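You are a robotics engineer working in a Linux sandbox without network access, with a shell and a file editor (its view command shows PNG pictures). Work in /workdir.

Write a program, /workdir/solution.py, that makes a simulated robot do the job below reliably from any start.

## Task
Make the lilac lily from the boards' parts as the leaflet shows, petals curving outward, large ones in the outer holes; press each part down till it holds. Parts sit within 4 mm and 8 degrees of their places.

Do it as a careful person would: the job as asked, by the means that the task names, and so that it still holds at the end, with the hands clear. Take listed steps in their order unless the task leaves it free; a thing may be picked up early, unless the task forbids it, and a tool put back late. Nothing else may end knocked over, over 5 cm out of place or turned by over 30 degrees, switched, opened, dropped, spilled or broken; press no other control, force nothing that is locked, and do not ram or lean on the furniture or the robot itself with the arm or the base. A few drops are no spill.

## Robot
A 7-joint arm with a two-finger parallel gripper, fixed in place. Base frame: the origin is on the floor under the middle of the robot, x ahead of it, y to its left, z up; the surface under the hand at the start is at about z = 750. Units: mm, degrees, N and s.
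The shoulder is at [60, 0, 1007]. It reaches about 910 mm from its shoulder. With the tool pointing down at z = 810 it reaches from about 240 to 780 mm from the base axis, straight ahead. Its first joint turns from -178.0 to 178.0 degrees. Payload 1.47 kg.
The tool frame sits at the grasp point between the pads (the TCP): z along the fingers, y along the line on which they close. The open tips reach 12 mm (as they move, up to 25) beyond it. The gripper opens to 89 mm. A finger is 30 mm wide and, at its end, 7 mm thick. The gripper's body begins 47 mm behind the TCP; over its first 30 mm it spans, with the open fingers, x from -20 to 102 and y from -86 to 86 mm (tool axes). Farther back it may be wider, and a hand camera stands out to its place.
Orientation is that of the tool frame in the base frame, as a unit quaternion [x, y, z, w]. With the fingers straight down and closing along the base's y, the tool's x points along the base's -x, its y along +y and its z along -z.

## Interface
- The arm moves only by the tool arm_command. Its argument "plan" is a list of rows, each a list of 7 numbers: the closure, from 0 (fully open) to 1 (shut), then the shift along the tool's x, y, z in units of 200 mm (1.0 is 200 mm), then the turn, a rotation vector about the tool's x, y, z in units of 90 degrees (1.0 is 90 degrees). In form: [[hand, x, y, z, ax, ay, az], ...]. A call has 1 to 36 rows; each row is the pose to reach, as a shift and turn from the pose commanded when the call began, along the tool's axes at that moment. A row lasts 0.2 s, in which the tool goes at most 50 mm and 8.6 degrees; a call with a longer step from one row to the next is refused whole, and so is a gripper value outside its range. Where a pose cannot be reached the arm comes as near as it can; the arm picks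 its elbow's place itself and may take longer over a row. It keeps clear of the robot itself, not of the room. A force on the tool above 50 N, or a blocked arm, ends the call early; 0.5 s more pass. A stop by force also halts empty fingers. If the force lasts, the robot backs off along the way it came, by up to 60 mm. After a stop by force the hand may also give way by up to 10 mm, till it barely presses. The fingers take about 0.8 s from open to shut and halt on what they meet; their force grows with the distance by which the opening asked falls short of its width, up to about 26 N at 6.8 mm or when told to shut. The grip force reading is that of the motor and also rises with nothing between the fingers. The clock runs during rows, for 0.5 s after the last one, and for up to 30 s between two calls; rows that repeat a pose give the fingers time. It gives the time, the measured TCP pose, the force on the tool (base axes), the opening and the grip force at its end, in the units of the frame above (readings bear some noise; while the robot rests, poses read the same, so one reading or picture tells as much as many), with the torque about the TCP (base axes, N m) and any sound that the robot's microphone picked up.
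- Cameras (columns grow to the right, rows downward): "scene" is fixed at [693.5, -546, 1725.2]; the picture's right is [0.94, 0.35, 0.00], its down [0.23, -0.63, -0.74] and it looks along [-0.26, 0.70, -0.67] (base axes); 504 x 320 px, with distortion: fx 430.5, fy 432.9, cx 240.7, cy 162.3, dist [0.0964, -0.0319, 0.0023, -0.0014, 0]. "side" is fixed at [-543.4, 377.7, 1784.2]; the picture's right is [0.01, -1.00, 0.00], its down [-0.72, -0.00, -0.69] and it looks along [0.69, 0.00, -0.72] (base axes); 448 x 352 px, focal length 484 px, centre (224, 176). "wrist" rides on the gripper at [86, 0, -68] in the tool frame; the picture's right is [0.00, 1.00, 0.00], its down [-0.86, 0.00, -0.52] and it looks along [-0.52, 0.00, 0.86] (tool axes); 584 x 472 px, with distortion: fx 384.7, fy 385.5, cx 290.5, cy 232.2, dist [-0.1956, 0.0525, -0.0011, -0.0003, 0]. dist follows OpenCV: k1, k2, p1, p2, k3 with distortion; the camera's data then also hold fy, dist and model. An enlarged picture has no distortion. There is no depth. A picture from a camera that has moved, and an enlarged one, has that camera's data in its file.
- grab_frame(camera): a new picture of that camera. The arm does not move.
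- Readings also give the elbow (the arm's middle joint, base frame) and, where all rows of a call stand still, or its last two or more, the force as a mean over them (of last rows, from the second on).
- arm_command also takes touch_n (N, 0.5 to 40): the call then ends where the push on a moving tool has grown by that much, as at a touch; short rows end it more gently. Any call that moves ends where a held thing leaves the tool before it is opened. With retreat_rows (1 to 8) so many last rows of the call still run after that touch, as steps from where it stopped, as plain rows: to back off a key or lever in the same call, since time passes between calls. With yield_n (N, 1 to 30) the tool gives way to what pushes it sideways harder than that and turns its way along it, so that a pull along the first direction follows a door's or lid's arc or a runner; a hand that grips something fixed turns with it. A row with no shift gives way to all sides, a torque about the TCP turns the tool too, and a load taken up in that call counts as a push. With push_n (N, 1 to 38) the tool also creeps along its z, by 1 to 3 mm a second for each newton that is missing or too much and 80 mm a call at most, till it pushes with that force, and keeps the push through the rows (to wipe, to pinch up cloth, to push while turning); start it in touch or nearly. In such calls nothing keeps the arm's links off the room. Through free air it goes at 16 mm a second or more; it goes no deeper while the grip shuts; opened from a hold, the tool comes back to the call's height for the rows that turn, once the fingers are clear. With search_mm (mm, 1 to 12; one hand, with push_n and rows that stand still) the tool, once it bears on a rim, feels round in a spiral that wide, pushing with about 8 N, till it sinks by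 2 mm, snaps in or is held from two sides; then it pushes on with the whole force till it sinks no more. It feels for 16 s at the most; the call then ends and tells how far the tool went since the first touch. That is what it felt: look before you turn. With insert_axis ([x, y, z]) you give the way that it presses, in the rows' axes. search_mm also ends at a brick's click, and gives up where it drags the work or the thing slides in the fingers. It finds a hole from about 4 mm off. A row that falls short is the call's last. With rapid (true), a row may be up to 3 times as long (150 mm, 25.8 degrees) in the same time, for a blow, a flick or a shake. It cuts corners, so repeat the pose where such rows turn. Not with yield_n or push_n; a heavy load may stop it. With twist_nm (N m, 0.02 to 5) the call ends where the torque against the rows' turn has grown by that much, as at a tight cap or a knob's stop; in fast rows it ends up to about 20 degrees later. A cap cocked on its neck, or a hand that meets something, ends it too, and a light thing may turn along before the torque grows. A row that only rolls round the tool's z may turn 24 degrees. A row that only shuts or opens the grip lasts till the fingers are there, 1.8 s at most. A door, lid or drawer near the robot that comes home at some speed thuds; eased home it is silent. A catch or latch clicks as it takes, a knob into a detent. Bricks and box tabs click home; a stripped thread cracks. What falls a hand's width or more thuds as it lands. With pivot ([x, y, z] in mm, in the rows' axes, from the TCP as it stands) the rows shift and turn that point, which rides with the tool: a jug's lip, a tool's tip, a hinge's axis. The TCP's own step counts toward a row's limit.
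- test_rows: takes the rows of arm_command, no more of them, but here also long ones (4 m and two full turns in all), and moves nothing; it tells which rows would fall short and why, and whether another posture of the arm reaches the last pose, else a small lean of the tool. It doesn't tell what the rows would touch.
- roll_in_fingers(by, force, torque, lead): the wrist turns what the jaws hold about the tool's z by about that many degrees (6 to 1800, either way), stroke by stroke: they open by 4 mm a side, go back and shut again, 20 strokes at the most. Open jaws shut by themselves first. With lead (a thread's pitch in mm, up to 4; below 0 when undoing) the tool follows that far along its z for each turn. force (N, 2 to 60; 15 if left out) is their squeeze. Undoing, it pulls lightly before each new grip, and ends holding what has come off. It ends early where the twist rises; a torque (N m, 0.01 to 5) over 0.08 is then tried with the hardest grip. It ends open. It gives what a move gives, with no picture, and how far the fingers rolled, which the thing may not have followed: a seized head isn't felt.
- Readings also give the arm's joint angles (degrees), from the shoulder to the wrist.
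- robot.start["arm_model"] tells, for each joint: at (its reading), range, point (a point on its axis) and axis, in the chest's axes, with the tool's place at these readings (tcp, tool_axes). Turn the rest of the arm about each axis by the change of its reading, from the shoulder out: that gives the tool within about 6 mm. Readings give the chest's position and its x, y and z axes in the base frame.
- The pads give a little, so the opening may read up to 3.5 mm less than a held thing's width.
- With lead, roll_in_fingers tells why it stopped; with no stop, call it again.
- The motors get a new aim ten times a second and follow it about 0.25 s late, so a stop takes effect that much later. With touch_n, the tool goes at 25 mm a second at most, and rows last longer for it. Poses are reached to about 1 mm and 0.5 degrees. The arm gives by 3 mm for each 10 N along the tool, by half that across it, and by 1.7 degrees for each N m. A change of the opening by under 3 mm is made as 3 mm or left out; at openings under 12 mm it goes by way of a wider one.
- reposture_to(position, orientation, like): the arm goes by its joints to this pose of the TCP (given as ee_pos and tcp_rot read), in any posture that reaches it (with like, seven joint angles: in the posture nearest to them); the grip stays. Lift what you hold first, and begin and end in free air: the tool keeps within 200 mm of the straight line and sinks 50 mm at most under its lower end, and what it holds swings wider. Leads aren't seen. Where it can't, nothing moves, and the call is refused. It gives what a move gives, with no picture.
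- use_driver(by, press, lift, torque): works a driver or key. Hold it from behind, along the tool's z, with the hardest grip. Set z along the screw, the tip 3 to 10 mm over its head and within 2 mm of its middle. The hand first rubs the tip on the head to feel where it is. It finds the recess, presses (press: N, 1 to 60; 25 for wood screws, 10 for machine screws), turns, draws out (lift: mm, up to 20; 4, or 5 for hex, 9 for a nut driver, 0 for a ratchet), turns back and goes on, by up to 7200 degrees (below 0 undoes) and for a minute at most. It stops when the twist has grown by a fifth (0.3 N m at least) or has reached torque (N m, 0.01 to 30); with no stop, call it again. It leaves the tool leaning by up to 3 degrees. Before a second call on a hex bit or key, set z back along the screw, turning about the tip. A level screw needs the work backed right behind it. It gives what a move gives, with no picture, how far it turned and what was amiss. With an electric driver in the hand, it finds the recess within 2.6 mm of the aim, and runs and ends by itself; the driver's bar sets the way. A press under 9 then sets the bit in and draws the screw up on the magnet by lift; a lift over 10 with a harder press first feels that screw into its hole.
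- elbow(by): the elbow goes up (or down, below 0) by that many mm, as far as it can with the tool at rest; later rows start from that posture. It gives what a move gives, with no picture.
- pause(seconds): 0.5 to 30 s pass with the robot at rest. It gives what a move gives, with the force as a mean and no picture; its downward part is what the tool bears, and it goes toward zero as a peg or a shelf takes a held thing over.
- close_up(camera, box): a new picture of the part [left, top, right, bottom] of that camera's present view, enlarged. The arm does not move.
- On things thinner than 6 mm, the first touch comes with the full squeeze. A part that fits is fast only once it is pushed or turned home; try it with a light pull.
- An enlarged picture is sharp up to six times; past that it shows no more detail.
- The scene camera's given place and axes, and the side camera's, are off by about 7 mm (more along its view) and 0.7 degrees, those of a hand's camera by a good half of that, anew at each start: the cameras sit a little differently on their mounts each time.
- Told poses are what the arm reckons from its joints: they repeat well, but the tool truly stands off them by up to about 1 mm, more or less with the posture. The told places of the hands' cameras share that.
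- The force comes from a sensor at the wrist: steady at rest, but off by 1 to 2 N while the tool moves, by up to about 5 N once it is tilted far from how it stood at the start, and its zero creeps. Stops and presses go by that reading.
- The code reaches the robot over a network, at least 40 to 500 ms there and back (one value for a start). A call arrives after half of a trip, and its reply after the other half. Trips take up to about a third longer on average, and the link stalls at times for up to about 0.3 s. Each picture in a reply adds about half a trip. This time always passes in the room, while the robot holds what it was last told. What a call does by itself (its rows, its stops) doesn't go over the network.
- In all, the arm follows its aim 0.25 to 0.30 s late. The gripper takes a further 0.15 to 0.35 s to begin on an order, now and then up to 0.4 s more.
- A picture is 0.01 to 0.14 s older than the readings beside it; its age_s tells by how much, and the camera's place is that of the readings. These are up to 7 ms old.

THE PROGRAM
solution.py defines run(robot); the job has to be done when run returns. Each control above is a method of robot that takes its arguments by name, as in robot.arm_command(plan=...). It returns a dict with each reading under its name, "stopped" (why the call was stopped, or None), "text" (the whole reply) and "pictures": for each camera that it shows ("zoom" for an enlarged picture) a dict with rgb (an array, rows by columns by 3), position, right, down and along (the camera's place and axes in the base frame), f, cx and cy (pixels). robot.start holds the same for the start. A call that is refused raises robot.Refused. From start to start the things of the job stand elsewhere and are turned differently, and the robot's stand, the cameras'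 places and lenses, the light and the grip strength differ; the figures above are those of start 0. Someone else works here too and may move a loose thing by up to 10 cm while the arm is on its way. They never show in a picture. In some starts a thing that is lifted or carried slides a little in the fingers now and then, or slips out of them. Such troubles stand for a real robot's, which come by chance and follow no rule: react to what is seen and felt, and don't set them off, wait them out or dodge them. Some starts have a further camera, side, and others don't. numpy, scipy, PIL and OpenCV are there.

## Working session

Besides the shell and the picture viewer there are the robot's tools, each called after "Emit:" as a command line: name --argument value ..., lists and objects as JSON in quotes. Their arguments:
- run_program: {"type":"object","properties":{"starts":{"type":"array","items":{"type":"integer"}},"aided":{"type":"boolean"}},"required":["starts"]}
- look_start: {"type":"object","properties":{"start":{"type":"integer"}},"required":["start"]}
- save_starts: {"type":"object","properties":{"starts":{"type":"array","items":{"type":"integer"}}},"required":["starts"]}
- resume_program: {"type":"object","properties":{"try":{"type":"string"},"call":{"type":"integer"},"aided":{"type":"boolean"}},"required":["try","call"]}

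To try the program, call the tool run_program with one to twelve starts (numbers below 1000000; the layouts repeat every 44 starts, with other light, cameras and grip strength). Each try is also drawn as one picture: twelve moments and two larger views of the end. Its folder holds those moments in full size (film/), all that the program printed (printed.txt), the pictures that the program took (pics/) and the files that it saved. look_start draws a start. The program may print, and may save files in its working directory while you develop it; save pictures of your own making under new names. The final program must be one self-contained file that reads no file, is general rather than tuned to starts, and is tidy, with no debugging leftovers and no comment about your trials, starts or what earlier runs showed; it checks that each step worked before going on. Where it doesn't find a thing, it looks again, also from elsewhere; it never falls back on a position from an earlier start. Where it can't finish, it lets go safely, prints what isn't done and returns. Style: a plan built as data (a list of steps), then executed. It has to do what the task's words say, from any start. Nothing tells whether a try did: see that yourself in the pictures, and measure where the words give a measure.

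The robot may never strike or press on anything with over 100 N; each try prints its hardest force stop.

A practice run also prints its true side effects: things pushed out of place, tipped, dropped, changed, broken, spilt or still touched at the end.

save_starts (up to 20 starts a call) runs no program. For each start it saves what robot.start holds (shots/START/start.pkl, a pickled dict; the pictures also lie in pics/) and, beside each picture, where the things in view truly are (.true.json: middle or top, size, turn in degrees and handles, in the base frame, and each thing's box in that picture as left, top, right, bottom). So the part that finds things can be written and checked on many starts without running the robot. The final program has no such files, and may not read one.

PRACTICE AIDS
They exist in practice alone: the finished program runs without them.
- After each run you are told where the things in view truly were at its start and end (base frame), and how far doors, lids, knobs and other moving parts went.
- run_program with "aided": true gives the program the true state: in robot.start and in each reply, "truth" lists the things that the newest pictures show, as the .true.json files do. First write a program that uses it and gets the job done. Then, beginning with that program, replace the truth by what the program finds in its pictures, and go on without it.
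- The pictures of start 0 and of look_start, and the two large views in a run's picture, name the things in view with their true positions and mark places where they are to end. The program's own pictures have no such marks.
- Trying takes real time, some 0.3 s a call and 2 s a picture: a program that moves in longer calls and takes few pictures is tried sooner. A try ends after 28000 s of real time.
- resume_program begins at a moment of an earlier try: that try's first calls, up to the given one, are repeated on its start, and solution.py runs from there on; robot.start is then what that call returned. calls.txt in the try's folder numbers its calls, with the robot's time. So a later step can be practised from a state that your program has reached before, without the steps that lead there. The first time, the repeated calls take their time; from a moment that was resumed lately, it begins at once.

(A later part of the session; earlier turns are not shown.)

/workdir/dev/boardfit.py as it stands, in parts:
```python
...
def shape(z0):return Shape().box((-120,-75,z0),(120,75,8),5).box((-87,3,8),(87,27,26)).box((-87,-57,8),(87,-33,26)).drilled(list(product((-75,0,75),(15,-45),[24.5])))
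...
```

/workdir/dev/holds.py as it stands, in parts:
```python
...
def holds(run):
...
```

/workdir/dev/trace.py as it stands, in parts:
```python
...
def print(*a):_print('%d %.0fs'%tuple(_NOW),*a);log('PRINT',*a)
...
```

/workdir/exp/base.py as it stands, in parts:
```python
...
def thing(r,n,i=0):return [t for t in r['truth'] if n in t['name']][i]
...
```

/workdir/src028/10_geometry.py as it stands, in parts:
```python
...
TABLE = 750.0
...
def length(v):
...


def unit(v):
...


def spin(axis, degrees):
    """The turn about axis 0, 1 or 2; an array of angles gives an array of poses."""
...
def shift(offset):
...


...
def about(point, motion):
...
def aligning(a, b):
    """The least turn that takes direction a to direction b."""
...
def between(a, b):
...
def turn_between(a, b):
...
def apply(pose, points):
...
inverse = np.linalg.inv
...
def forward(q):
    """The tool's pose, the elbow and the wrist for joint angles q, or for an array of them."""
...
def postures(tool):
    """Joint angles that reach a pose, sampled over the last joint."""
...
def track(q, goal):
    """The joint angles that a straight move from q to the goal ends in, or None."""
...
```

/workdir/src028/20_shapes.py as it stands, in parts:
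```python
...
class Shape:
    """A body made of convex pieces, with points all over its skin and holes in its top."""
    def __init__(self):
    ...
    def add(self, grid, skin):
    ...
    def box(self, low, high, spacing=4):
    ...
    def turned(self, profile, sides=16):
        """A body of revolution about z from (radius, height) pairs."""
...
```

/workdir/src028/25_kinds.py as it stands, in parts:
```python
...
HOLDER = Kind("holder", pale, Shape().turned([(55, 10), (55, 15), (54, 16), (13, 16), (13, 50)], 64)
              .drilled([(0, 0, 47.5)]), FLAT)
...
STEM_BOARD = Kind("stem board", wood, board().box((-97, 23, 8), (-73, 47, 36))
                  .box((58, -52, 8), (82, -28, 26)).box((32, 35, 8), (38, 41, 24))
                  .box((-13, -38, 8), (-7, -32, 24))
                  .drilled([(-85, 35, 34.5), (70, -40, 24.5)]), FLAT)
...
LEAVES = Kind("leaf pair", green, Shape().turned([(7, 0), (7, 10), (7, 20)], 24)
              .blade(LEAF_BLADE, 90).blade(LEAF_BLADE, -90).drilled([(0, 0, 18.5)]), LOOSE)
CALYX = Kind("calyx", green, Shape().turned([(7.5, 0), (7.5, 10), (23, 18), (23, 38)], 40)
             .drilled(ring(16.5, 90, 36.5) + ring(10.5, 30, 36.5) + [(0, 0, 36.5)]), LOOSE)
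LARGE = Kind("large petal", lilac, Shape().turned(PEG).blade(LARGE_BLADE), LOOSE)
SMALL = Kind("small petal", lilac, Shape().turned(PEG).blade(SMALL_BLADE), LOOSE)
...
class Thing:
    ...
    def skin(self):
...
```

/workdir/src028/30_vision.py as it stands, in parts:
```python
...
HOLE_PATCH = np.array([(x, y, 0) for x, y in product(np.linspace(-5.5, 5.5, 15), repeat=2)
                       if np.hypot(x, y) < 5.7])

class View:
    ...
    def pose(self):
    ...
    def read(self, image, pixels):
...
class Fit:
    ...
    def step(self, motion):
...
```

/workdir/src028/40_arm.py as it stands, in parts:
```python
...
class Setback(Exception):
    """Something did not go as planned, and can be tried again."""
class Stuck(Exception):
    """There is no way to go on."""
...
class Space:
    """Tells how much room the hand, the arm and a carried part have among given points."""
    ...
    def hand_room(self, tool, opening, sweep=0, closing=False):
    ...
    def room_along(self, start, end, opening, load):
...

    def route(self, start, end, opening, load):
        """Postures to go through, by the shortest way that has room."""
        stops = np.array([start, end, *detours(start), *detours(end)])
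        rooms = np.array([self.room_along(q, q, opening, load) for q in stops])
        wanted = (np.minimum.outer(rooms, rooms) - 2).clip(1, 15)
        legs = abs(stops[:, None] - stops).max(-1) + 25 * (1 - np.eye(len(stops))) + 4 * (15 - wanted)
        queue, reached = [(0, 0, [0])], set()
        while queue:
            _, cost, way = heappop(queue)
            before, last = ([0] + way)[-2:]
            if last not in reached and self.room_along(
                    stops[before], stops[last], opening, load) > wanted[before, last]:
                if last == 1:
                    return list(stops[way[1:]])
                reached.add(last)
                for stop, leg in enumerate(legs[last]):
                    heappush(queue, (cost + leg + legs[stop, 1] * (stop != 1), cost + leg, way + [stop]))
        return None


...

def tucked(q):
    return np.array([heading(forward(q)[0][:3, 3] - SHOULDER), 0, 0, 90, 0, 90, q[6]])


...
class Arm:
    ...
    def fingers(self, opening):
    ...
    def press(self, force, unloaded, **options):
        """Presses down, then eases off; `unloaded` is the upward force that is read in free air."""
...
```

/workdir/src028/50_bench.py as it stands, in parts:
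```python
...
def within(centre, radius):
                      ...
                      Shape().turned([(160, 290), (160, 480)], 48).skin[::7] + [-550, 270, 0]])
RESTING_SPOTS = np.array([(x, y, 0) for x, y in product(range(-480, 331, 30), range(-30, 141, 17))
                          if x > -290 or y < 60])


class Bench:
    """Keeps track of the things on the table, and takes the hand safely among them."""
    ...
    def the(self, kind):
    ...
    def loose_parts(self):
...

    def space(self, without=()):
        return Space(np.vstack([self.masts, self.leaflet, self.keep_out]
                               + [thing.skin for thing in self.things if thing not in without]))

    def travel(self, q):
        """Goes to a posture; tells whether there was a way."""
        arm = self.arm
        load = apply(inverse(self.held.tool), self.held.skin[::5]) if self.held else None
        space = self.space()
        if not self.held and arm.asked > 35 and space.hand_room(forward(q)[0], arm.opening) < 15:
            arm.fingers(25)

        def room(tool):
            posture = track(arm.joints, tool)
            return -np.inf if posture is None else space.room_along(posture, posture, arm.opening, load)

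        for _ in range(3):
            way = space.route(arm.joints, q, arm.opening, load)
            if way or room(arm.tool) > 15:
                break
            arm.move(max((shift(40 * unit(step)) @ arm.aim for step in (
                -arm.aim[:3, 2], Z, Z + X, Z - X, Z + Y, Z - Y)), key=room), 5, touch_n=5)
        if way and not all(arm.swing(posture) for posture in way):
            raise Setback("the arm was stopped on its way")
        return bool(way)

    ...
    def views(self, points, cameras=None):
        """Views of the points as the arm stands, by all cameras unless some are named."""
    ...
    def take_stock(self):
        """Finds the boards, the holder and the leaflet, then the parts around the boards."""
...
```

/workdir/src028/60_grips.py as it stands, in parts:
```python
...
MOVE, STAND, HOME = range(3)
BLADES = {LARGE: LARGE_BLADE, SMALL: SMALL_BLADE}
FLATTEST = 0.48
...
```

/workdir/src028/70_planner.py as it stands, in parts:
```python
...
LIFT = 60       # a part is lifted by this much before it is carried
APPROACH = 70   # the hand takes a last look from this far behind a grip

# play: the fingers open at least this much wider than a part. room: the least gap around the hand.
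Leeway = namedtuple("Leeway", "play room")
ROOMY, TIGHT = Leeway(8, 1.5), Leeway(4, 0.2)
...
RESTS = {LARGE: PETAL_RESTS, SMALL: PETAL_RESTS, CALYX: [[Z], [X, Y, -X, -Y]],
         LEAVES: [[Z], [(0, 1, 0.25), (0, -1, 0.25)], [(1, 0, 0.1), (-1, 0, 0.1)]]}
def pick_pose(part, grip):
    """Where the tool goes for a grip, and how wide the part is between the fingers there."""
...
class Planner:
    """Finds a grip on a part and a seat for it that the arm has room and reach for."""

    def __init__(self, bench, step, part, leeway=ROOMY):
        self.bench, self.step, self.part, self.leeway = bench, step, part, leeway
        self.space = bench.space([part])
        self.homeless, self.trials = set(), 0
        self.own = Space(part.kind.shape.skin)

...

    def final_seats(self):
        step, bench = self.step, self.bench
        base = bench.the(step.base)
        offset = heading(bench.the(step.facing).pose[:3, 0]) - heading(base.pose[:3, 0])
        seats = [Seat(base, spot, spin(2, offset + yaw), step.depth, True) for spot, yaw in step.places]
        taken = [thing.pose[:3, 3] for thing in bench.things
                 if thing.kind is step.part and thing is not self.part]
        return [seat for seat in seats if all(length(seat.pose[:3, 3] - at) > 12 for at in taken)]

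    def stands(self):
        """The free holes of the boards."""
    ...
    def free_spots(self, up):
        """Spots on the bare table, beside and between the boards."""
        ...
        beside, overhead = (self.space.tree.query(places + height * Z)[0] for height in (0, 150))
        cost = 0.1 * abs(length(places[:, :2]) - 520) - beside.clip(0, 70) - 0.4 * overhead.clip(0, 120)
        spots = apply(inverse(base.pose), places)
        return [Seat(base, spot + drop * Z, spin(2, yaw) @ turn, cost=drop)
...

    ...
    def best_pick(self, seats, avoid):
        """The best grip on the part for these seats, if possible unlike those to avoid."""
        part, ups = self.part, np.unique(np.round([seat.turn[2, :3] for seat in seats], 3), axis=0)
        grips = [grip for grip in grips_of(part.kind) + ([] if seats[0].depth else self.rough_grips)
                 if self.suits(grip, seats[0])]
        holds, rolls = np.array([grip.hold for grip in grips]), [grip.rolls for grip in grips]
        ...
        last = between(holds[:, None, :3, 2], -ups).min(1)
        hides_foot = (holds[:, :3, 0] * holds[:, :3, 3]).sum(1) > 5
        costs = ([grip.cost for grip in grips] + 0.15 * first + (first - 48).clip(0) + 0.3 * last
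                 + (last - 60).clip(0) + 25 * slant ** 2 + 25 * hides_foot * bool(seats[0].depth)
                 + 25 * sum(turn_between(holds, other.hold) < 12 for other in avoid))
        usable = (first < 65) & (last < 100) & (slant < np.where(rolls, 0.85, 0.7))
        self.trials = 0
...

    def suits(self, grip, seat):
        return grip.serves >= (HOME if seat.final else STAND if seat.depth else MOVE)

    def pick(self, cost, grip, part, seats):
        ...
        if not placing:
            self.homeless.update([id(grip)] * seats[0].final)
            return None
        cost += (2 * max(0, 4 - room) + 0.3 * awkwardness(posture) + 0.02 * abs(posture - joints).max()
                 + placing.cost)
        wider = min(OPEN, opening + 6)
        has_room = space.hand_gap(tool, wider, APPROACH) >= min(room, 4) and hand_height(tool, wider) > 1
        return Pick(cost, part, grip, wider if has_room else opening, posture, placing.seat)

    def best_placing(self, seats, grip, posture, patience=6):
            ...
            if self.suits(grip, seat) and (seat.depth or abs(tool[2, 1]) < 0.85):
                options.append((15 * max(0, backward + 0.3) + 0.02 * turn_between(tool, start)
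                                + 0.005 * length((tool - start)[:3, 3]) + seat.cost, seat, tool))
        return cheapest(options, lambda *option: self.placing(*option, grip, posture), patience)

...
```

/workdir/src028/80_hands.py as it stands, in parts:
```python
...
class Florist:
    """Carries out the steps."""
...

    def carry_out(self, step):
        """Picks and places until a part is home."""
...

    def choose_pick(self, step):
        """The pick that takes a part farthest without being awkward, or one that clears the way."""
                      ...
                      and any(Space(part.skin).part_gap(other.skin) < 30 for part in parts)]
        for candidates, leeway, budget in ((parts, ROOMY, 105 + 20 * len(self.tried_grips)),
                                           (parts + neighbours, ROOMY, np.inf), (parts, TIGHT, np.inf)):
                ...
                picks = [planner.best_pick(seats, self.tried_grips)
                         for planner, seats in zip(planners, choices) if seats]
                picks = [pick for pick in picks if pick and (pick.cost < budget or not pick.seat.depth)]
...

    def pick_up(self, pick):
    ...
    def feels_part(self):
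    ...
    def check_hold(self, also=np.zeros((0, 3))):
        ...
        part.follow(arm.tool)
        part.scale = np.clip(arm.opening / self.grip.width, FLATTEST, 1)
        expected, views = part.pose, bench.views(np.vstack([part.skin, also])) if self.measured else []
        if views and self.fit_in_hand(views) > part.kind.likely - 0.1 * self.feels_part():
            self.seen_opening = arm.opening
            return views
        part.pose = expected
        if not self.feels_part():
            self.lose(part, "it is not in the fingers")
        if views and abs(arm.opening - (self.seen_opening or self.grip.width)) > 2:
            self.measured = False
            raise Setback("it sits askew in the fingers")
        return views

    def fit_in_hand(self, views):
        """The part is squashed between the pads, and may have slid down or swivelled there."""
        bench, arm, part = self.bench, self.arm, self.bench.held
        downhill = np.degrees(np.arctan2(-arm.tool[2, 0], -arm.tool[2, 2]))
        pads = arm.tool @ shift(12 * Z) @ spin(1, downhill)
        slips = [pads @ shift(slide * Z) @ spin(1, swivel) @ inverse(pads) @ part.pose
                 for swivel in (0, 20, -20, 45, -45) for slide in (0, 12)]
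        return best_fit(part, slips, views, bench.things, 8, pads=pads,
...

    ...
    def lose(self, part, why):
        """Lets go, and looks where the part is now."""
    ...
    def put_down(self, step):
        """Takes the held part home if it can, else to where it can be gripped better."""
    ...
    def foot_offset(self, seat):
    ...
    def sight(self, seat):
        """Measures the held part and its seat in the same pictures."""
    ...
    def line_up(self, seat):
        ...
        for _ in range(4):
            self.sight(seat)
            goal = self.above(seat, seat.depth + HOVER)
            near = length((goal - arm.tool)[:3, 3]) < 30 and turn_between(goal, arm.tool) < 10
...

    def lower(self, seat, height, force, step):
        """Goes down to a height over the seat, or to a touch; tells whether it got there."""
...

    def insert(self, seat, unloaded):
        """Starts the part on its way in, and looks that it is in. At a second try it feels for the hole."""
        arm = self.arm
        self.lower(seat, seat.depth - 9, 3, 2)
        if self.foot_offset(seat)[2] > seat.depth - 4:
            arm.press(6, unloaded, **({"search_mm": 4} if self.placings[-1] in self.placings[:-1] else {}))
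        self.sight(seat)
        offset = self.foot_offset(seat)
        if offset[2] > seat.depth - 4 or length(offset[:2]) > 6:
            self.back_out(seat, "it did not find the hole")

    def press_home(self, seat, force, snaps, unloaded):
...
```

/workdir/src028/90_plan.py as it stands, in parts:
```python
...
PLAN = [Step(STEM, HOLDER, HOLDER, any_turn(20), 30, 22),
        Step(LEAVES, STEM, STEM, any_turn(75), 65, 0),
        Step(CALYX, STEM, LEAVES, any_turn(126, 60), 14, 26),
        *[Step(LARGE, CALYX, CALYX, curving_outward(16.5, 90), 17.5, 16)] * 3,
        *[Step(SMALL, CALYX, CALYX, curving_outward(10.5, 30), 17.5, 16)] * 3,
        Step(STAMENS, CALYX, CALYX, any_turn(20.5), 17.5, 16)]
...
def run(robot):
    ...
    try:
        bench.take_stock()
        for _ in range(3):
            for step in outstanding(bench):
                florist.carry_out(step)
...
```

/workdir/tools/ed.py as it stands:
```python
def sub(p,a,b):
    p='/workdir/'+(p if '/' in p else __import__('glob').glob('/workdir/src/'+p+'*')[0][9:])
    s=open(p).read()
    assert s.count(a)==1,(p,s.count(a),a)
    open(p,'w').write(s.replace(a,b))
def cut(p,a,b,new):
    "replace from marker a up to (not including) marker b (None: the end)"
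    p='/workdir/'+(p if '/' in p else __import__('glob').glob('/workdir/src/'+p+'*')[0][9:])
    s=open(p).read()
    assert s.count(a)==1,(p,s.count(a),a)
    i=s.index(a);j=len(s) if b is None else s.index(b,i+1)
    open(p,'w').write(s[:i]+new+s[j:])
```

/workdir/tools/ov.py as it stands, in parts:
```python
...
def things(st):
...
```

```bash
cd /workdir
PYTHONPATH=tools python - <<'E'
from ed import *
cut('40','    def route(self','def tucked(q)','''    def route(self, start, end, opening, load=None, hazard=None):
        """Postures to go through, by the shortest way that has room and is safe for a load."""
        stops = np.array([start, end, *detours(start), *detours(end)])
        rooms = np.array([self.room_along(q, q, opening, load) for q in stops])
        wanted = (np.minimum.outer(rooms, rooms) - 2).clip(1, 15)
        legs = abs(stops[:, None] - stops).max(-1)
        if load is not None:
            legs *= 1 + hazard(stops[:, None], stops, load.mean(0)) / 30
        legs += 25 * (1 - np.eye(len(stops))) + 4 * (15 - wanted)
        queue, reached = [(0, 0, [0])], set()
        while queue:
            _, cost, way = heappop(queue)
            before, last = ([0] + way)[-2:]
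            if last not in reached and self.room_along(
                    stops[before], stops[last], opening, load) > wanted[before, last]:
                if last == 1:
                    return list(stops[way[1:]])
                reached.add(last)
                for stop, leg in enumerate(legs[last]):
                    rest = abs(stops[stop] - end).max() + 25 * (stop != 1)
                    heappush(queue, (cost + leg + rest, cost + leg, way + [stop]))
        return None


def detours(q):
    """Postures with the tool drawn back, aside, up or in from where it is."""
    tool = forward(q)[0]
    inward = -unit(tool[:3, 3] * [1, 1, 0])
    offsets = [-80 * tool[:3, 2], *(spin(2, range(60, 360, 60))[:, :3, :3] @ inward * 80)]
    offsets += [max(0, TABLE + height - tool[2, 3]) * Z + way * inward
                for height, way in product((0, 170, 260, 370), (0, 70, 160, -70))]
    found = [track(q, shift(offset) @ tool) for offset in np.unique(np.round(offsets), axis=0)]
    return [tucked(q)] + [other for other in found if other is not None and other is not q]


''')
sub('50','''RESTING_SPOTS = np.array([(x, y, 0) for x, y in product(range(-480, 331, 30), range(-30, 141, 17))
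                          if x > -290 or y < 60])
''','''RESTING_SPOTS = np.array([(x, y, 0) for x, y in product(range(-480, 331, 30), range(-30, 141, 17))
                          if x > -290 or y < 60])
BLOOM = Shape().turned([(70, 90), (85, 270)], 32).skin[::3]     # the finished flower over its holder
NARROW = 25     # the opening of empty fingers where there is little room
''')
cut('50','    def space(self','        def room(tool)','''    def space(self, without=(), in_bloom=False):
        return Space(np.vstack([self.masts, self.leaflet, self.keep_out]
                               + [apply(thing.pose, BLOOM) for thing in self.flower[:in_bloom]]
                               + [thing.skin for thing in self.things if thing not in without]))

    def brink(self, points):
        """How far into the strip along the table's near edge a part may land that falls from the points."""
        local = apply(inverse(self.row), points)
        return (0.3 * local[..., 2] - local[..., 1] - 40).clip(0)

    def hazard(self, start, end, middle):
        """The same on average for a held part's middle, on the way between two postures."""
        tools = forward(np.linspace(start, end, 9))[0]
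        return self.brink(tools[..., :3, :3] @ middle + tools[..., :3, 3]).mean(0)

    def travel(self, q):
        """Goes to a posture; tells whether there was a way."""
        arm = self.arm
        load = apply(inverse(self.held.tool), self.held.skin[::5]) if self.held else None
        space = self.space()
        if not self.held and arm.asked > NARROW + 10 and (
                space.hand_room(forward(q)[0], arm.opening) < 15
                or not space.route(arm.joints, q, arm.opening)):
            arm.fingers(NARROW)

''')
sub('50','way = space.route(arm.joints, q, arm.opening, load)','way = space.route(arm.joints, q, arm.opening, load, self.hazard)')

cut('70','    def __init__(self, bench, step','    def final_seats','''    def __init__(self, bench, step, part, leeway=ROOMY, in_bloom=False):
        self.bench, self.step, self.part, self.leeway = bench, step, part, leeway
        points = bench.space([part], in_bloom).points
        x, y, z = apply(inverse(part.pose), points).T
        pin = (np.hypot(x, y) < 7) & (z > 3) & (z < 19) & (part.kind is LEAVES)
        self.space, self.on_pin = Space(points[~pin]), pin.any()
        self.homeless, self.trials = set(), 0
        self.own = Space(part.kind.shape.skin)

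    def destinations(self, up):
        """Lists of seats, best first, for a part that lay with `up` on top."""
        yield self.final_seats() if self.part.kind is self.step.part else []
        yield [] if self.part.kind in (LEAVES, CALYX) else self.stands()
        yield from self.rests(up)

    def rests(self, up):
        handier = True
        for ups in RESTS.get(self.part.kind, []):
            handier = handier and between(np.array(ups), up).min() > 45
            yield sum(map(self.free_spots, ups), []) if handier else []
        yield self.free_spots(up)

''')
sub('70','''        cost = 0.1 * abs(length(places[:, :2]) - 520) - beside.clip(0, 70) - 0.4 * overhead.clip(0, 120)
''','''        cost = (0.1 * abs(length(places[:, :2]) - 520) - beside.clip(0, 70) - 0.4 * overhead.clip(0, 120)
                - 0.3 * length(places - self.bench.the(HOLDER).middle).clip(0, CROWDED)
                - 0.3 * RESTING_SPOTS[:, 1].clip(None, 30))
''')
sub('70','''APPROACH = 70   # the hand takes a last look from this far behind a grip
''','''APPROACH = 70   # the hand takes a last look from this far behind a grip
CROWDED = 260   # within this distance the flower may be in the hand's way
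''')
sub('70','''        hides_foot = (holds[:, :3, 0] * holds[:, :3, 3]).sum(1) > 5
''','''        hides_foot = (holds[:, :3, 0] * holds[:, :3, 3]).sum(1) > 5
        tries = sum(turn_between(holds, other.hold) < 12 for other in avoid)
''')
sub('70','''                 + 25 * sum(turn_between(holds, other.hold) < 12 for other in avoid))
        usable = (first < 65) & (last < 100) & (slant < np.where(rolls, 0.85, 0.7))''','''                 + 25 * tries)
        usable = (first < 65) & (last < 100) & (slant < np.where(rolls, 0.85, 0.7)) & (tries < 4)''')
sub('70','''        return grip.serves >= (HOME if seat.final else STAND if seat.depth else MOVE)
''','''        clamps_pin = self.on_pin and grip.shut < 0.8 * grip.width
        return grip.serves >= (HOME if seat.final else STAND if seat.depth else MOVE) and not clamps_pin
''')
sub('70','''            self.homeless.update([id(grip)] * seats[0].final)
            return None
''','''            self.homeless.update([id(grip)] * seats[0].final)
            return None
        if not any(space.route(posture, q, NARROW) for q in (tucked(posture), joints)):
            self.trials += 50
            return None
''')
sub('70','''                options.append((15 * max(0, backward + 0.3) + 0.02 * turn_between(tool, start)
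                                + 0.005 * length((tool - start)[:3, 3]) + seat.cost, seat, tool))''','''                brink = self.bench.brink(apply(seat.pose, self.part.kind.shape.middle))
                options.append((15 * max(0, backward + 0.3) + 0.02 * turn_between(tool, start) + 0.1 * brink
                                + 0.005 * length((tool - start)[:3, 3]) + seat.cost, seat, tool))''')

cut('80','    def carry_out(self','    def choose_pick','''    def make_room(self, step):
        """Lays aside the petals that would be hard to grip once the flower stands beside them."""
        for _ in range(6):
            try:
                if not self.bench.held:
                    pick = next(filter(None, (self.clearing(step, part)
                                              for part in self.bench.loose_parts())), None)
                    if not pick:
                        return
                    self.pick_up(pick)
                self.put_down(step)
            except Setback as setback:
                print(f"making room: {setback}")

    def clearing(self, step, part):
        """The pick that takes a part out of the flower's way, if it has to go and can."""
        bench = self.bench
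        if part.kind in BLADES and within(bench.the(HOLDER).middle, CROWDED - 20)(part.middle):
            later, now = (Planner(bench, step, part, in_bloom=in_bloom) for in_bloom in (True, False))
            pick = later.best_pick(later.stands(), [])
            if not pick or pick.cost > HANDY:
                return next(filter(None, (now.best_pick(seats, self.tried_grips)
                                          for seats in now.rests(part.pose[2, :3]))), None)
        return None

    def carry_out(self, step):
        """Picks and places until a part is home."""
        self.tried_grips = []
        for _ in range(24):
            try:
                if not self.bench.held:
                    self.pick_up(self.choose_pick(step))
                if self.put_down(step):
                    return
            except Setback as setback:
                print(f"{step.part.name}: {setback}")
        raise Stuck(f"the {step.part.name} could not be put in its place")

''')
sub('80','(parts, ROOMY, 105 + 20 * len(self.tried_grips))','(parts, ROOMY, HANDY + 20 * len(self.tried_grips))')
sub('80','''                         for planner, seats in zip(planners, choices) if seats]''','''                         for planner, seats in zip(planners, choices)]''')
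sub('70','''        """The best grip on the part for these seats, if possible unlike those to avoid."""
''','''        """The best grip on the part for these seats, if possible unlike those to avoid."""
        if not seats:
            return None
''')
sub('70','''CROWDED = 260 ''','''HANDY = 105     # a pick that costs more than this is awkward
CROWDED = 260 ''')
cut('80','        expected, views = part.pose, bench.views','    def fit_in_hand','''        expected, views = part.pose, bench.views(np.vstack([part.skin, also])) if self.measured else []
        if self.seen_opening:
            unchanged = abs(arm.opening - self.seen_opening) < 2
            needed = 0.5 if unchanged else 0.7
        else:
            unchanged = abs(arm.opening - self.grip.width) < 2
            needed = part.kind.likely - 0.1 * self.feels_part()
        if views and self.fit_in_hand(views) > needed:
            self.seen_opening = arm.opening
            return views
        part.pose, part.scale = expected, scale
        if not self.feels_part():
            self.lose(part, "it is not in the fingers")
        if views and not unchanged:
            self.measured = False
            raise Setback("it sits askew in the fingers")
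        return views

''')
sub('80','''        part.scale = np.clip(arm.opening / self.grip.width, FLATTEST, 1)
''','''        part.scale = scale = np.clip(arm.opening / self.grip.width, FLATTEST, 1)
''')
cut('80','    def insert(self','        self.sight(seat)\n        offset','''    def insert(self, seat, unloaded):
        """Starts the part on its way in, and looks that it is in.

        Feeling round for a hole drags a board along, so there it is left to a second try.
        """
        arm, may_feel = self.arm, seat.final or self.placings[-1] in self.placings[:-1]
        self.lower(seat, seat.depth - 9, 3, 2)
        for options in ({}, {"search_mm": 4})[:1 + may_feel]:
            if self.foot_offset(seat)[2] > seat.depth - 4:
                arm.press(6, unloaded, **options)
''')
E
cat dev/plantest.py; cat dev/off.py | head -40
```

```text
exec(open('/workdir/dev/off.py').read())
class A:joints=np.array([30,0,0,90,0,90,0.])
def load(s):
    m,l,T=pickle.load(open(f'/workdir/dev/scene{s}.pkl','rb'));K={k.name:k for k in (HOLDER,PETAL_BOARD,STEM_BOARD,*GRIP_MAKERS)}
    b=Bench.__new__(Bench);b.arm=A();b.things=[Thing(K[n],p) for n,p in T];b.flower=[b.things[2]];b.held=None
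    if not any(t.kind is STAMENS for t in b.things):b.things.append(Thing(STAMENS,b.things[1].pose@shift([70,-40,8])))
    b.masts=np.zeros((0,3));b.leaflet=apply(l@spin(0,-30),Shape().box((-152,-5,0),(152,10,420),12).skin);fence(b);return b
if __name__=='__main__':
  for s in sys.argv[1:]:
    b=load(s);print('==',s,'holder at %.0f'%length(b.flower[0].pose[:2,3]))
    for step in PLAN:
        out=step.part.name[:5]
        for it in range(4):
            t0=time.time();P=[Planner(b,step,p) for p in b.loose_parts() if p.kind is step.part];pk=None
            for lists in zip(*(p.destinations(p.part.pose[2,:3]) for p in P)):
                r=[(p.best_pick(S,[]),p,S) for p,S in zip(P,lists) if S];r=[x for x in r if x[0] and (x[0].cost<100+30*it or not x[2][0].depth)]
                if r:pk,p,S=min(r,key=lambda x:x[0].cost);break
            if not pk:out+=' | FAIL %s %.1fs'%([np.round(p.part.pose[2,:3],2).tolist() for p in P],time.time()-t0);break
            pl=p.best_placing(S,pk.grip,pk.posture);tool,w=pick_pose(pk.part,pk.grip);t2=pl.seat.pose@pk.grip.lead
            out+=' | %s c%.0f g%.0f w%.0f tilt %.0f>%.0f room %.0f,%.0f %.1fs'%('HOME' if pl.seat.final else pl.seat.base.kind.name[:4] if pl.seat.depth else 'rest%d'%pl.seat.spot[2],pk.cost,pk.grip.cost,pk.grip.width,between(tool[:3,2],-Z),between(t2[:3,2],-Z),p.space.hand_gap(tool,w+8),p.space.hand_room(t2,pk.grip.width+8),time.time()-t0)
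            pk.part.pose=pl.seat.pose
            if not pl.seat.depth and pk.part.kind in BLADES:
                u=np.array([.9,-.26,.34] if pk.part.kind is LARGE else [.84,-.5,.22])*[np.sign(pk.part.pose[2,0]+1e-6),1,1];pk.part.pose=about(pk.part.middle,aligning(pk.part.pose[:3,:3]@u,Z))@pk.part.pose;pk.part.pose[2,3]+=TABLE-pk.part.skin[:,2].min()
            b.arm.joints=pl.posture
            if pl.seat.final:b.flower.append(pk.part);break
        if 'FAIL' in out or step.part in BLADES or time.time()-t0>3:print(out,flush=True)
import sys,glob,time;sys.path.insert(0,'/workdir/tools')
from rp import *
for f in sorted(glob.glob('/workdir/src/*.py')):exec(compile(open(f).read(),f,'exec'))
np.set_printoptions(precision=1,suppress=True,linewidth=200)
NAME={'holder':'stem holder','petal board':'petal board','stem board':'stem board','stem':'taped lily','leaf pair':'leaf pair','calyx':'calyx','large petal':'large lily','small petal':'small lily','stamen bunch':'lily stamen'}
def truths(R):
    T={}
    for n,kw,r in R:
        for t in r.get('truth') or []:T[t['name'],tuple(t['centre'])]=t
    return list(T.values())
def centre(th):
    c=th.kind.shape.corners;m=(c.min(0)+c.max(0))/2
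    if th.kind.freedom is FLAT:m[2]=c[:,2].max()/2
    return apply(th.pose,m)
def err(th,T):
    c=centre(th);t=[t for t in T if NAME[th.kind.name] in t['name']]
    if not t:return np.full(4,np.nan)
    t=min(t,key=lambda t:length(c-t['centre']));return np.r_[c-t['centre'],between(th.pose[:3,2],Z)-t['tilt']]
def overlay(v,things):
    im=v.rgb.clip(0,255).astype(np.uint8).copy()
    for t in things:
        cv2.drawContours(im,cv2.findContours(v.silhouette(t),cv2.RETR_LIST,cv2.CHAIN_APPROX_NONE)[0],-1,(255,0,0),1)
        for p in v.project(apply(t.placing,t.kind.shape.holes))[0]:cv2.circle(im,tuple(np.round(p).astype(int).clip(-999,999)),1,(255,255,0),-1)
    return im

def fence(b):
    l,r=b.things[0].pose,b.things[1].pose;b.row=shift((l+r)[:3,3]/2)@spin(2,heading((r-l)[:3,3]));b.keep_out=apply(b.row,KEEP_OUT)
```

```bash
cd /workdir && PYTHONPATH=tools python - <<'E'
from ed import *
sub('25','''.box((32, 35, 8), (38, 41, 24))
                  .box((-13, -38, 8), (-7, -32, 24))''','''.box((33, 36, 8), (37, 40, 24))
                  .box((-12, -37, 8), (-8, -33, 24))''')
sub('70','np.hypot(x, y) < 7','np.hypot(x, y) < 5')
sub('90','''        bench.take_stock()
''','''        bench.take_stock()
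        florist.make_room(step)
''')
E
cat > dev/dry.py <<'E'
"dry run of the planning: python dev/dry.py [drop] scenes"
exec(open('/workdir/dev/plantest.py').read().split("if __name__")[0])
SIDE={LARGE:[.91,-.25,.33],SMALL:[.83,-.51,.21]}
def settle(p,u):
    p.pose=about(p.middle,aligning(p.pose[:3,:3]@u,Z))@p.pose;p.pose[2,3]+=TABLE-p.skin[:,2].min()
def transfer(b,f,step,pk):
    t0=time.time();a=b.arm;part=pk.part;f.tried_grips.append(pk.grip);up=part.pose[2,:3]
    w=b.space().route(a.joints,pk.posture,25);tool,_=pick_pose(part,pk.grip)
    o=' | %s c%.0f g%.0f w%.0f%s t%.0f way%s'%(part.kind.name[:5],pk.cost,pk.grip.cost,pk.grip.width,'F' if pk.grip.rolls else '',between(tool[:3,2],-Z),len(w) if w else 'NONE')
    a.joints=track(track(pk.posture,tool),shift(60*Z)@tool);a.tool=forward(a.joints)[0]
    b.things.remove(part);b.held=part;part.pose,part.tool=a.tool@inverse(pk.grip.hold),a.tool
    P=Planner(b,step,part,TIGHT);load=apply(inverse(part.tool),part.skin[::5]);pl=None
    for seats in P.destinations(up):
        if seats and (pk.seat.depth or not seats[0].depth):
            pl=P.best_placing(seats,pk.grip,a.joints)
            w=pl and b.space().route(a.joints,pl.posture,pk.grip.width,load,b.hazard)
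            if w:break
            if pl:o+=' NOWAY'
    b.held=None;b.things.append(part)
    if not w:return o+' NOWHERE',False
    s=pl.seat;t2=s.pose@pk.grip.lead;W=[a.joints]+w
    o+=' >%s t%.0f way%d hz%.0f'%('HOME' if s.final else s.base.kind.name[:4] if s.depth else 'rest%s'%apply(inverse(b.row),s.pose[:3,3])[:2].round(),between(t2[:3,2],-Z),len(w),max(b.hazard(x,y,load.mean(0)) for x,y in zip(W,W[1:])))
    part.pose=s.pose
    if not s.depth:
        u=part.pose[2,:3]
        if part.kind in BLADES:settle(part,np.multiply(SIDE[part.kind],[np.sign(u[0]+1e-6),1,1]))
    a.joints=track(pl.posture,shift(40*Z)@t2@shift(-60*Z));a.joints=pl.posture if a.joints is None else a.joints
    if s.final:b.flower.append(part)
    return o+' %.0fs'%(time.time()-t0),s.final
def do_step(b,f,step):
    out='';f.tried_grips=[]
    for it in range(5):
        t0=time.time()
        try:pk=f.choose_pick(step)
        except Stuck as e:return out+' STUCK %s'%e
        t0=time.time()-t0;o,done=transfer(b,f,step,pk);out+=o+'+%.0fs'%t0
        if done:return out
    return out+' ENDLESS'
if __name__=='__main__':
  for s in sys.argv[1:]:
    b=load(s);f=Florist(b);print('==',s,'holder at %.0f'%length(b.flower[0].pose[:2,3]))
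    for it in range(4):
        pk=next(filter(None,(f.clearing(PLAN[0],p) for p in b.loose_parts())),None)
        if not pk:break
        print('clear d%.0f'%length((pk.part.middle-b.the(HOLDER).middle)[:2]),transfer(b,f,PLAN[0],pk)[0],flush=True)
    for step in PLAN:print(do_step(b,f,step),flush=True)
E
export OMP_NUM_THREADS=1; (timeout 550 python dev/dry.py 17 7 24 13 28 > /tmp/a.txt 2>&1 &); timeout 550 python dev/dry.py 0 4 6 10 19 23 > /tmp/b.txt 2>&1; sleep 5; cat /tmp/a.txt /tmp/b.txt | cut -c1-220
```

```text
== 17 holder at 452
clear d172  | small c79 g54 w8 t25 way1 >rest[-322.  133.] t25 way2 hz9 0s
clear d223  | large c34 g26 w6 t0 way1 >rest[-524.   23.] t14 way3 hz6 1s
== 0 holder at 527
clear d174  | large c32 g26 w6 t0 way1 >rest[-505.   28.] t13 way2 hz0 0s
Traceback (most recent call last):
  File "/workdir/dev/dry.py", line 46, in <module>
    for step in PLAN:print(do_step(b,f,step),flush=True)
                           ~~~~~~~^^^^^^^^^^
  File "/workdir/dev/dry.py", line 34, in do_step
    try:pk=f.choose_pick(step)
           ~~~~~~~~~~~~~^^^^^^
  File "/workdir/src/80_hands.py", line 55, in choose_pick
    parts = bench.locate(step.part)
  File "/workdir/src/50_bench.py", line 299, in locate
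    spots = [] if self.lost_at is None else [self.lost_at]
                  ^^^^^^^^^^^^
AttributeError: 'Bench' object has no attribute 'lost_at'. Did you mean: 'look_at'?
```

```bash
cd /workdir && sed -i 's/b.held=None$/b.held=b.lost_at=None/' dev/plantest.py; export OMP_NUM_THREADS=1; timeout 560 python dev/dry.py 17 7 24 13 28 > /tmp/a.txt 2>&1 & timeout 560 python dev/dry.py 0 4 6 10 19 23 > /tmp/b.txt 2>&1; wait; cat /tmp/a.txt /tmp/b.txt | cut -c1-220
```

```text
== 17 holder at 452
clear d172  | small c79 g54 w8 t25 way1 >rest[-322.  133.] t25 way2 hz9 0s
clear d223  | large c34 g26 w6 t0 way1 >rest[-524.   23.] t14 way3 hz6 1s
 | stem c22 g0 w5 t2 way2 >HOME t0 way1 hz0 0s+1s
 | leaf  c14 g0 w14 t1 way1 >HOME t0 way1 hz0 0s+0s
 | calyx c8 g0 w46 t2 way1 >HOME t0 way1 hz3 0s+0s
 | large c14 g0 w37 t3 way1 >HOME t0 way1 hz0 0s+0s
 | large c73 g0 w13F t31 way1 >peta t59 way1 hz6 1s+4s | large c13 g0 w37 t0 way1 >HOME t0 way1 hz0 0s+0s
 | large c38 g0 w12F t4 way2 >rest[-448.   -6.] t24 way1 hz0 0s+4s | large c51 g4 w13F t1 way2 >rest[-448.   -6.] t24 way1 hz0 0s+4s | large c53 g4 w12F t7 way1 >rest[-448.   -6.] t24 way1 hz0 0s+4s | large c164 g4 w13F 
 | small c76 g15 w12F t26 way2 >stem t55 way3 hz0 1s+3s | small c48 g21 w27 t15 way1 >HOME t15 way2 hz0 0s+1s
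 | small c78 g10 w12F t36 way2 >peta t56 way2 hz0 1s+2s | small c58 g21 w27 t15 way1 >HOME t15 way2 hz0 1s+1s
 | small c48 g4 w11F t1 way3 >rest[-428.   29.] t33 way1 hz0 0s+3s | small c65 g10 w12F t36 way2 >peta t56 way1 hz0 1s+1s | small c59 g21 w27 t15 way1 >HOME t15 way2 hz14 1s+1s
 | stame c24 g0 w20 t0 way1 >HOME t0 way2 hz11 0s+1s
== 7 holder at 706
 | stem c8 g0 w6 t2 way1 >HOME t0 way1 hz0 0s+0s
 | leaf  c13 g4 w14 t3 way1 >HOME t0 way1 hz0 0s+0s
 | calyx c16 g0 w46 t14 way1 >HOME t15 way1 hz0 0s+1s
 | large c71 g16 w13F t15 way1 >stem t58 way2 hz0 0s+2s | large c14 g0 w37 t0 way2 >HOME t0 way2 hz2 0s+0s
 | large c70 g4 w13F t33 way2 >peta t58 way3 hz19 0s+1s | large c14 g0 w37 t0 way1 >HOME t0 way3 hz3 0s+0s
 | large c69 g4 w13F t28 way2 >peta t58 way2 hz0 1s+0s | large c27 g0 w37 t15 way2 >HOME t15 way3 hz0 0s+0s
 | small c54 g9 w12F t32 way2 >peta t55 way3 hz51 0s+1s | small c52 g21 w27 t15 way1 >HOME t15 way2 hz2 1s+1s
 | small c56 g10 w11F t29 way3 >stem t55 way1 hz11 1s+1s | small c50 g16 w27 t30 way1 >HOME t30 way2 hz4 0s+1s
 | small c70 g31 w11 t38 way2 >rest[-463.   25.] t41 way2 hz19 1s+3s | small c56 g6 w12F t32 way1 >peta t55 way2 hz0 0s+0s | small c51 g32 w27 t0 way1 >HOME t0 way1 hz0 0s+1s
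 | stame c28 g0 w20 t15 way1 >HOME t15 way2 hz4 0s+1s
== 24 holder at 631
 | stem c7 g0 w6 t2 way1 >HOME t0 way1 hz0 0s+0s
 | leaf  c17 g9 w14 t0 way1 >HOME t0 way2 hz0 0s+0s
 | calyx c11 g0 w46 t0 way1 >HOME t0 way1 hz0 0s+0s
 | large c16 g0 w37 t3 way1 >HOME t0 way2 hz1 0s+1s
 | large c16 g0 w37 t4 way1 >HOME t0 way1 hz0 0s+0s
 | large c66 g4 w13F t29 way2 >stem t58 way3 hz11 1s+0s | large c23 g0 w37 t30 way2 >HOME t30 way3 hz0 1s+1s
 | small c60 g21 w27 t13 way1 >HOME t15 way2 hz0 0s+1s
 | small c92 g25 w13F t19 way2 >rest[-491.   71.] t41 way2 hz20 0s+2s | small c68 g10 w12F t36 way2 >peta t56 way3 hz0 1s+1s | small c49 g21 w27 t15 way1 >HOME t15 way2 hz0 0s+1s
 | small c45 g35 w8 t0 way1 >rest[-479.   82.] t6 way1 hz4 0s+2s | small c68 g6 w12F t32 way2 >peta t55 way2 hz1 1s+0s | small c59 g30 w27 t0 way1 >HOME t0 way2 hz0 1s+1s
 | stame c24 g0 w20 t0 way1 >HOME t0 way3 hz12 0s+0s
== 13 holder at 622
clear d220  | large c32 g26 w6 t0 way1 >rest[-535.   46.] t15 way2 hz0 0s
clear d144  | small c49 g0 w10F t12 way2 >rest[-173.  192.] t34 way1 hz0 0s
 | stem c10 g0 w6 t2 way1 >HOME t0 way1 hz0 0s+0s
 | leaf  c12 g0 w14 t0 way1 >HOME t0 way1 hz0 0s+0s
 | calyx c32 g0 w46 t45 way1 >HOME t45 way3 hz15 0s+0s
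 | large c17 g0 w37 t4 way1 >HOME t0 way2 hz1 0s+0s
 | large c57 g0 w13F t31 way1 >peta t59 way2 hz0 0s+1s | large c14 g0 w37 t0 way2 >HOME t0 way1 hz0 0s+0s
 | large c73 g0 w13F t21 way1 >peta t59 way2 hz0 0s+1s | large c11 g0 w37 t0 way2 >HOME t0 way1 hz0 0s+0s
 | small c71 g10 w12F t36 wayNONE >peta t56 way3 hz0 1s+2s | small c50 g10 w27 t30 way2 >HOME t30 way2 hz0 0s+1s
 | small c83 g15 w10F t23 way1 >stem t65 way3 hz28 2s+1s | small c51 g21 w27 t15 way1 >HOME t15 way3 hz1 0s+1s
 | small c67 g58 w12 t0 way2 >rest[-532.   -4.] t5 way1 hz11 0s+2s | small c59 g6 w12F t32 way1 >peta t55 way2 hz0 0s+0s | small c60 g30 w27 t0 way1 >HOME t0 way2 hz0 1s+1s
 | stame c22 g0 w20 t1 way1 >HOME t0 way2 hz5 0s+0s
== 28 holder at 562
 | stem c8 g0 w6 t1 way1 >HOME t0 way1 hz0 0s+0s
 | leaf  c13 g0 w14 t1 way1 >HOME t0 way1 hz0 0s+0s
 | calyx c8 g0 w46 t0 way1 >HOME t0 way1 hz5 0s+0s
 | large c13 g0 w37 t4 way1 >HOME t0 way2 hz0 0s+0s
 | large c66 g0 w13F t30 way2 >peta t59 way1 hz0 1s+0s | large c12 g0 w37 t0 way2 >HOME t0 way1 hz0 0s+0s
Traceback (most recent call last):
  File "/workdir/dev/dry.py", line 46, in <module>
    for step in PLAN:print(do_step(b,f,step),flush=True)
                           ~~~~~~~^^^^^^^^^^
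  File "/workdir/dev/dry.py", line 34, in do_step
    try:pk=f.choose_pick(step)
           ~~~~~~~~~~~~~^^^^^^
  File "/workdir/src/80_hands.py", line 55, in choose_pick
    parts = bench.locate(step.part)
  File "/workdir/src/50_bench.py", line 304, in locate
    self.look_again(kind.colour, np.r_[spot[:2], TABLE + 20], 330)
    ~~~~~~~~~~~~~~~^^^^^^^^^^^^^^^^^^^^^^^^^^^^^^^^^^^^^^^^^^^^^^^
  File "/workdir/src/50_bench.py", line 287, in look_again
    views = self.survey(spot, distance)
  File "/workdir/src/50_bench.py", line 218, in survey
    views = self.look_at(point, distance, views)
  File "/workdir/src/50_bench.py", line 150, in look_at
    if stance and self.travel(stance.posture):
                  ~~~~~~~~~~~^^^^^^^^^^^^^^^^
  File "/workdir/src/50_bench.py", line 102, in travel
    if not self.held and arm.asked > NARROW + 10 and (
                         ^^^^^^^^^
AttributeError: 'A' object has no attribute 'asked'
== 0 holder at 527
clear d174  | large c32 g26 w6 t0 way1 >rest[-505.   28.] t13 way2 hz0 0s
 | stem c8 g0 w6 t2 way1 >HOME t0 way1 hz0 0s+1s
 | leaf  c13 g0 w14 t0 way1 >HOME t0 way1 hz2 0s+1s
 | calyx c13 g0 w46 t1 way1 >HOME t0 way1 hz48 0s+1s
 | large c59 g0 w13F t31 way1 >peta t59 way2 hz0 1s+1s | large c19 g0 w37 t0 way2 >HOME t0 way1 hz0 0s+0s
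 | large c75 g4 w13F t37 way1 >peta t58 way2 hz8 0s+1s | large c19 g0 w37 t0 way2 >HOME t0 way2 hz14 0s+0s
 | large c35 g27 w7 t0 way1 >rest[-471.  -13.] t2 way1 hz0 0s+2s | large c99 g4 w12F t8 way1 >peta t76 way2 hz0 0s+2s | large c24 g0 w37 t0 way2 >HOME t0 way2 hz27 1s+0s
 | small c59 g10 w12F t37 way2 >peta t56 way2 hz0 1s+2s | small c55 g21 w27 t15 way1 >HOME t15 way2 hz16 0s+1s
 | small c59 g13 w12F t34 way1 >peta t56 way2 hz53 0s+1s | small c51 g21 w27 t15 way1 >HOME t15 way2 hz10 1s+1s
 | small c61 g6 w12F t31 way2 >peta t55 way3 hz69 1s+0s | small c64 g30 w27 t0 way1 >HOME t0 way3 hz76 2s+1s
 | stame c24 g0 w20 t0 way1 >HOME t0 way3 hz54 1s+1s
== 4 holder at 703
 | stem c7 g0 w5 t2 way1 >HOME t0 way1 hz0 0s+0s
 | leaf  c69 g39 w18 t30 way1 >rest[-480.   38.] t16 way2 hz0 0s+2s | leaf  c13 g0 w14 t1 way1 >HOME t0 way2 hz0 0s+0s
 | calyx c8 g0 w46 t0 way1 >HOME t0 way1 hz0 0s+0s
 | large c24 g0 w37 t4 way1 >HOME t0 way1 hz0 0s+0s
 | large c77 g14 w12F t20 way2 >peta t57 way2 hz2 1s+1s | large c17 g0 w37 t15 way2 >HOME t15 way2 hz0 0s+1s
 | large c116 g27 w7 t56 way2 >rest[-518.   96.] t64 way2 hz8 1s+2s | large c68 g0 w13F t31 way2 >peta t59 way2 hz0 1s+1s | large c17 g0 w37 t15 way2 >HOME t15 way2 hz0 0s+0s
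 | small c58 g4 w11F t22 way1 >peta t55 way3 hz35 1s+1s | small c62 g21 w27 t15 way1 >HOME t15 way2 hz0 0s+1s
 | small c75 g29 w9 t30 way2 >rest[-505.   69.] t44 way3 hz46 2s+4s | small c71 g6 w12F t32 way1 >peta t55 way3 hz0 1s+1s | small c51 g30 w27 t0 way1 >HOME t0 way3 hz25 1s+1s
 | small c59 g14 w9F t3 way2 >rest[-445.   90.] t32 way1 hz0 0s+2s | small c63 g6 w12F t32 way1 >peta t55 way1 hz0 0s+0s | small c55 g32 w27 t0 way1 >HOME t0 way1 hz0 0s+1s
 | stame c32 g0 w20 t14 way2 >HOME t15 way2 hz8 1s+28s
== 6 holder at 613
 | stem c7 g0 w5 t2 way1 >HOME t0 way1 hz0 0s+0s
 | leaf  c13 g0 w14 t2 way1 >HOME t0 way1 hz0 0s+0s
 | calyx c11 g0 w46 t0 way2 >HOME t0 way2 hz26 0s+0s
 | large c87 g4 w14F t46 way2 >peta t60 way1 hz0 1s+1s | large c13 g0 w37 t0 way2 >HOME t0 way1 hz0 0s+0s
 | large c94 g7 w13F t27 way2 >stem t58 way2 hz0 1s+1s | large c15 g0 w37 t0 way1 >HOME t0 way2 hz0 0s+0s
 | large c118 g26 w6 t56 way2 >rest[-536.   27.] t67 way3 hz67 1s+3s | large c71 g0 w13F t31 way2 >stem t59 way3 hz1 1s+1s | large c12 g0 w37 t0 way2 >HOME t0 way2 hz0 0s+0s
 | small c89 g3 w10F t21 way2 >peta t65 way2 hz8 1s+3s | small c53 g21 w27 t15 way2 >HOME t15 way2 hz0 0s+1s
 | small c45 g29 w9 t0 way1 >rest[-481.   81.] t6 way2 hz40 0s+4s | small c71 g6 w12F t32 way3 >peta t55 way3 hz0 2s+1s | small c52 g21 w27 t15 way1 >HOME t15 way2 hz0 0s+1s
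 | small c71 g62 w11 t0 way2 >rest[-491.   72.] t6 way1 hz0 0s+2s | small c72 g6 w12F t32 way1 >peta t55 way2 hz4 1s+3s | small c56 g21 w27 t15 way1 >HOME t15 way2 hz0 0s+1s
 | stame c21 g0 w20 t0 way1 >HOME t0 way2 hz6 0s+0s
== 10 holder at 529
clear d210  | small c48 g0 w10F t11 way1 >rest[-427.   40.] t34 way1 hz6 0s
 | stem c19 g0 w5 t2 way2 >HOME t0 way1 hz0 0s+0s
 | leaf  c27 g4 w14 t2 way1 >HOME t0 way2 hz23 0s+0s
 | calyx c26 g0 w46 t33 way2 >HOME t15 way2 hz16 0s+0s
 | large c48 g16 w37 t21 way1 >peta t30 way1 hz11 0s+2s | large c10 g0 w37 t0 way1 >HOME t0 way1 hz0 0s+0s
 | large c80 g16 w14F t34 way1 >peta t60 way1 hz0 1s+1s | large c18 g0 w37 t0 way2 >HOME t0 way2 hz0 0s+0s
 | large c87 g0 w13F t31 way2 >peta t59 way3 hz0 1s+1s | large c29 g0 w37 t0 way2 >HOME t0 way2 hz0 0s+0s
 | small c62 g9 w12F t27 way1 >peta t55 way2 hz3 0s+2s | small c50 g21 w27 t15 way1 >HOME t15 way2 hz0 0s+1s
 | small c63 g12 w12F t32 way2 >peta t55 way3 hz54 1s+2s | small c57 g21 w27 t15 way1 >HOME t15 way2 hz5 0s+1s
 | small c41 g0 w10F t3 way2 >rest[-427.   39.] t34 way1 hz0 0s+3s | small c104 g7 w11F t26 way2 >stem t66 way3 hz3 1s+1s | small c54 g21 w27 t15 way1 >HOME t15 way3 hz0 0s+1s
 | stame c27 g0 w20 t0 way1 >HOME t0 way2 hz7 0s+0s
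== 19 holder at 429
 | stem c8 g0 w5 t2 wayNONE >HOME t0 way1 hz0 0s+0s
 | leaf  c13 g0 w14 t1 way1 >HOME t0 way1 hz0 0s+0s
 | calyx c8 g0 w46 t2 way1 >HOME t0 way1 hz39 0s+0s
 | large c20 g0 w37 t4 way1 >HOME t0 way2 hz0 0s+1s
 | large c24 g0 w37 t3 way1 >HOME t0 way1 hz0 0s+0s
 | large c76 g4 w13F t34 way1 >stem t58 way3 hz0 3s+1s | large c16 g0 w37 t0 way2 >HOME t0 way2 hz23 1s+0s
 | small c73 g9 w12F t24 way1 >stem t55 way2 hz0 1s+3s | small c48 g21 w27 t15 way1 >HOME t15 way2 hz1 0s+1s
 | small c71 g35 w11 t25 way1 >rest[-509.   11.] t25 way1 hz11 0s+7s | small c50 g3 w10F t3 way1 >rest[-399.   26.] t34 way1 hz0 0s+7s | small c64 g10 w12F t36 way2 >stem t56 way3 hz47 1s+2s | small c50 g30 w27 t0 way2 >
 | small c96 g29 w9 t56 way1 >rest[-523.   84.] t52 way4 hz30 1s+2s | small c72 g10 w12F t36 way1 >stem t56 way3 hz1 1s+4s | small c54 g21 w27 t15 way1 >HOME t15 way3 hz43 1s+0s
 | stame c24 g0 w20 t0 way1 >HOME t0 way3 hz33 0s+0s
== 23 holder at 451
clear d180  | large c41 g28 w8 t0 wayNONE >rest[-412.   17.] t5 way2 hz0 0s
clear d227  | small c50 g7 w12F t28 way1 >rest[-190.  157.] t28 way2 hz70 0s
 | stem c7 g0 w6 t2 way1 >HOME t0 way1 hz0 0s+0s
 | leaf  c90 g34 w14 t0 way1 >rest[-480.    4.] t66 way3 hz37 2s+2s | leaf  c15 g0 w14 t0 way1 >HOME t0 way1 hz0 0s+1s
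 | calyx c8 g0 w46 t1 way1 >HOME t0 way1 hz28 0s+0s
 | large c25 g3 w12F t2 way1 >rest[-425.   -8.] t13 way2 hz0 0s+16s | large c69 g0 w13F t31 way1 >stem t59 way3 hz21 1s+6s | large c10 g0 w37 t0 way2 >HOME t0 way2 hz3 0s+0s
 | large c39 g0 w12F t4 way2 >rest[-445.   13.] t24 way1 hz0 0s+9s | large c48 g0 w12F t4 way2 >rest[-445.   13.] t24 way1 hz0 0s+4s | large c60 g0 w12F t29 way3 >rest[-485.    0.] t42 way3 hz0 1s+5s | large c33 g26 w6 t
 | large c15 g0 w37 t0 way3 >HOME t0 way2 hz0 0s+0s
 | small c77 g30 w27 t54 way2 >HOME t0 way2 hz0 0s+0s
 | small c49 g6 w12F t32 way1 >stem t55 way3 hz0 1s+1s | small c49 g16 w27 t30 way2 >HOME t30 way2 hz0 0s+1s
 | small c68 g6 w12F t33 way1 >stem t55 way2 hz16 1s+0s | small c54 g21 w27 t15 way1 >HOME t15 way3 hz26 0s+0s
 | stame c20 g0 w20 t0 way1 >HOME t0 way2 hz16 0s+0s
```

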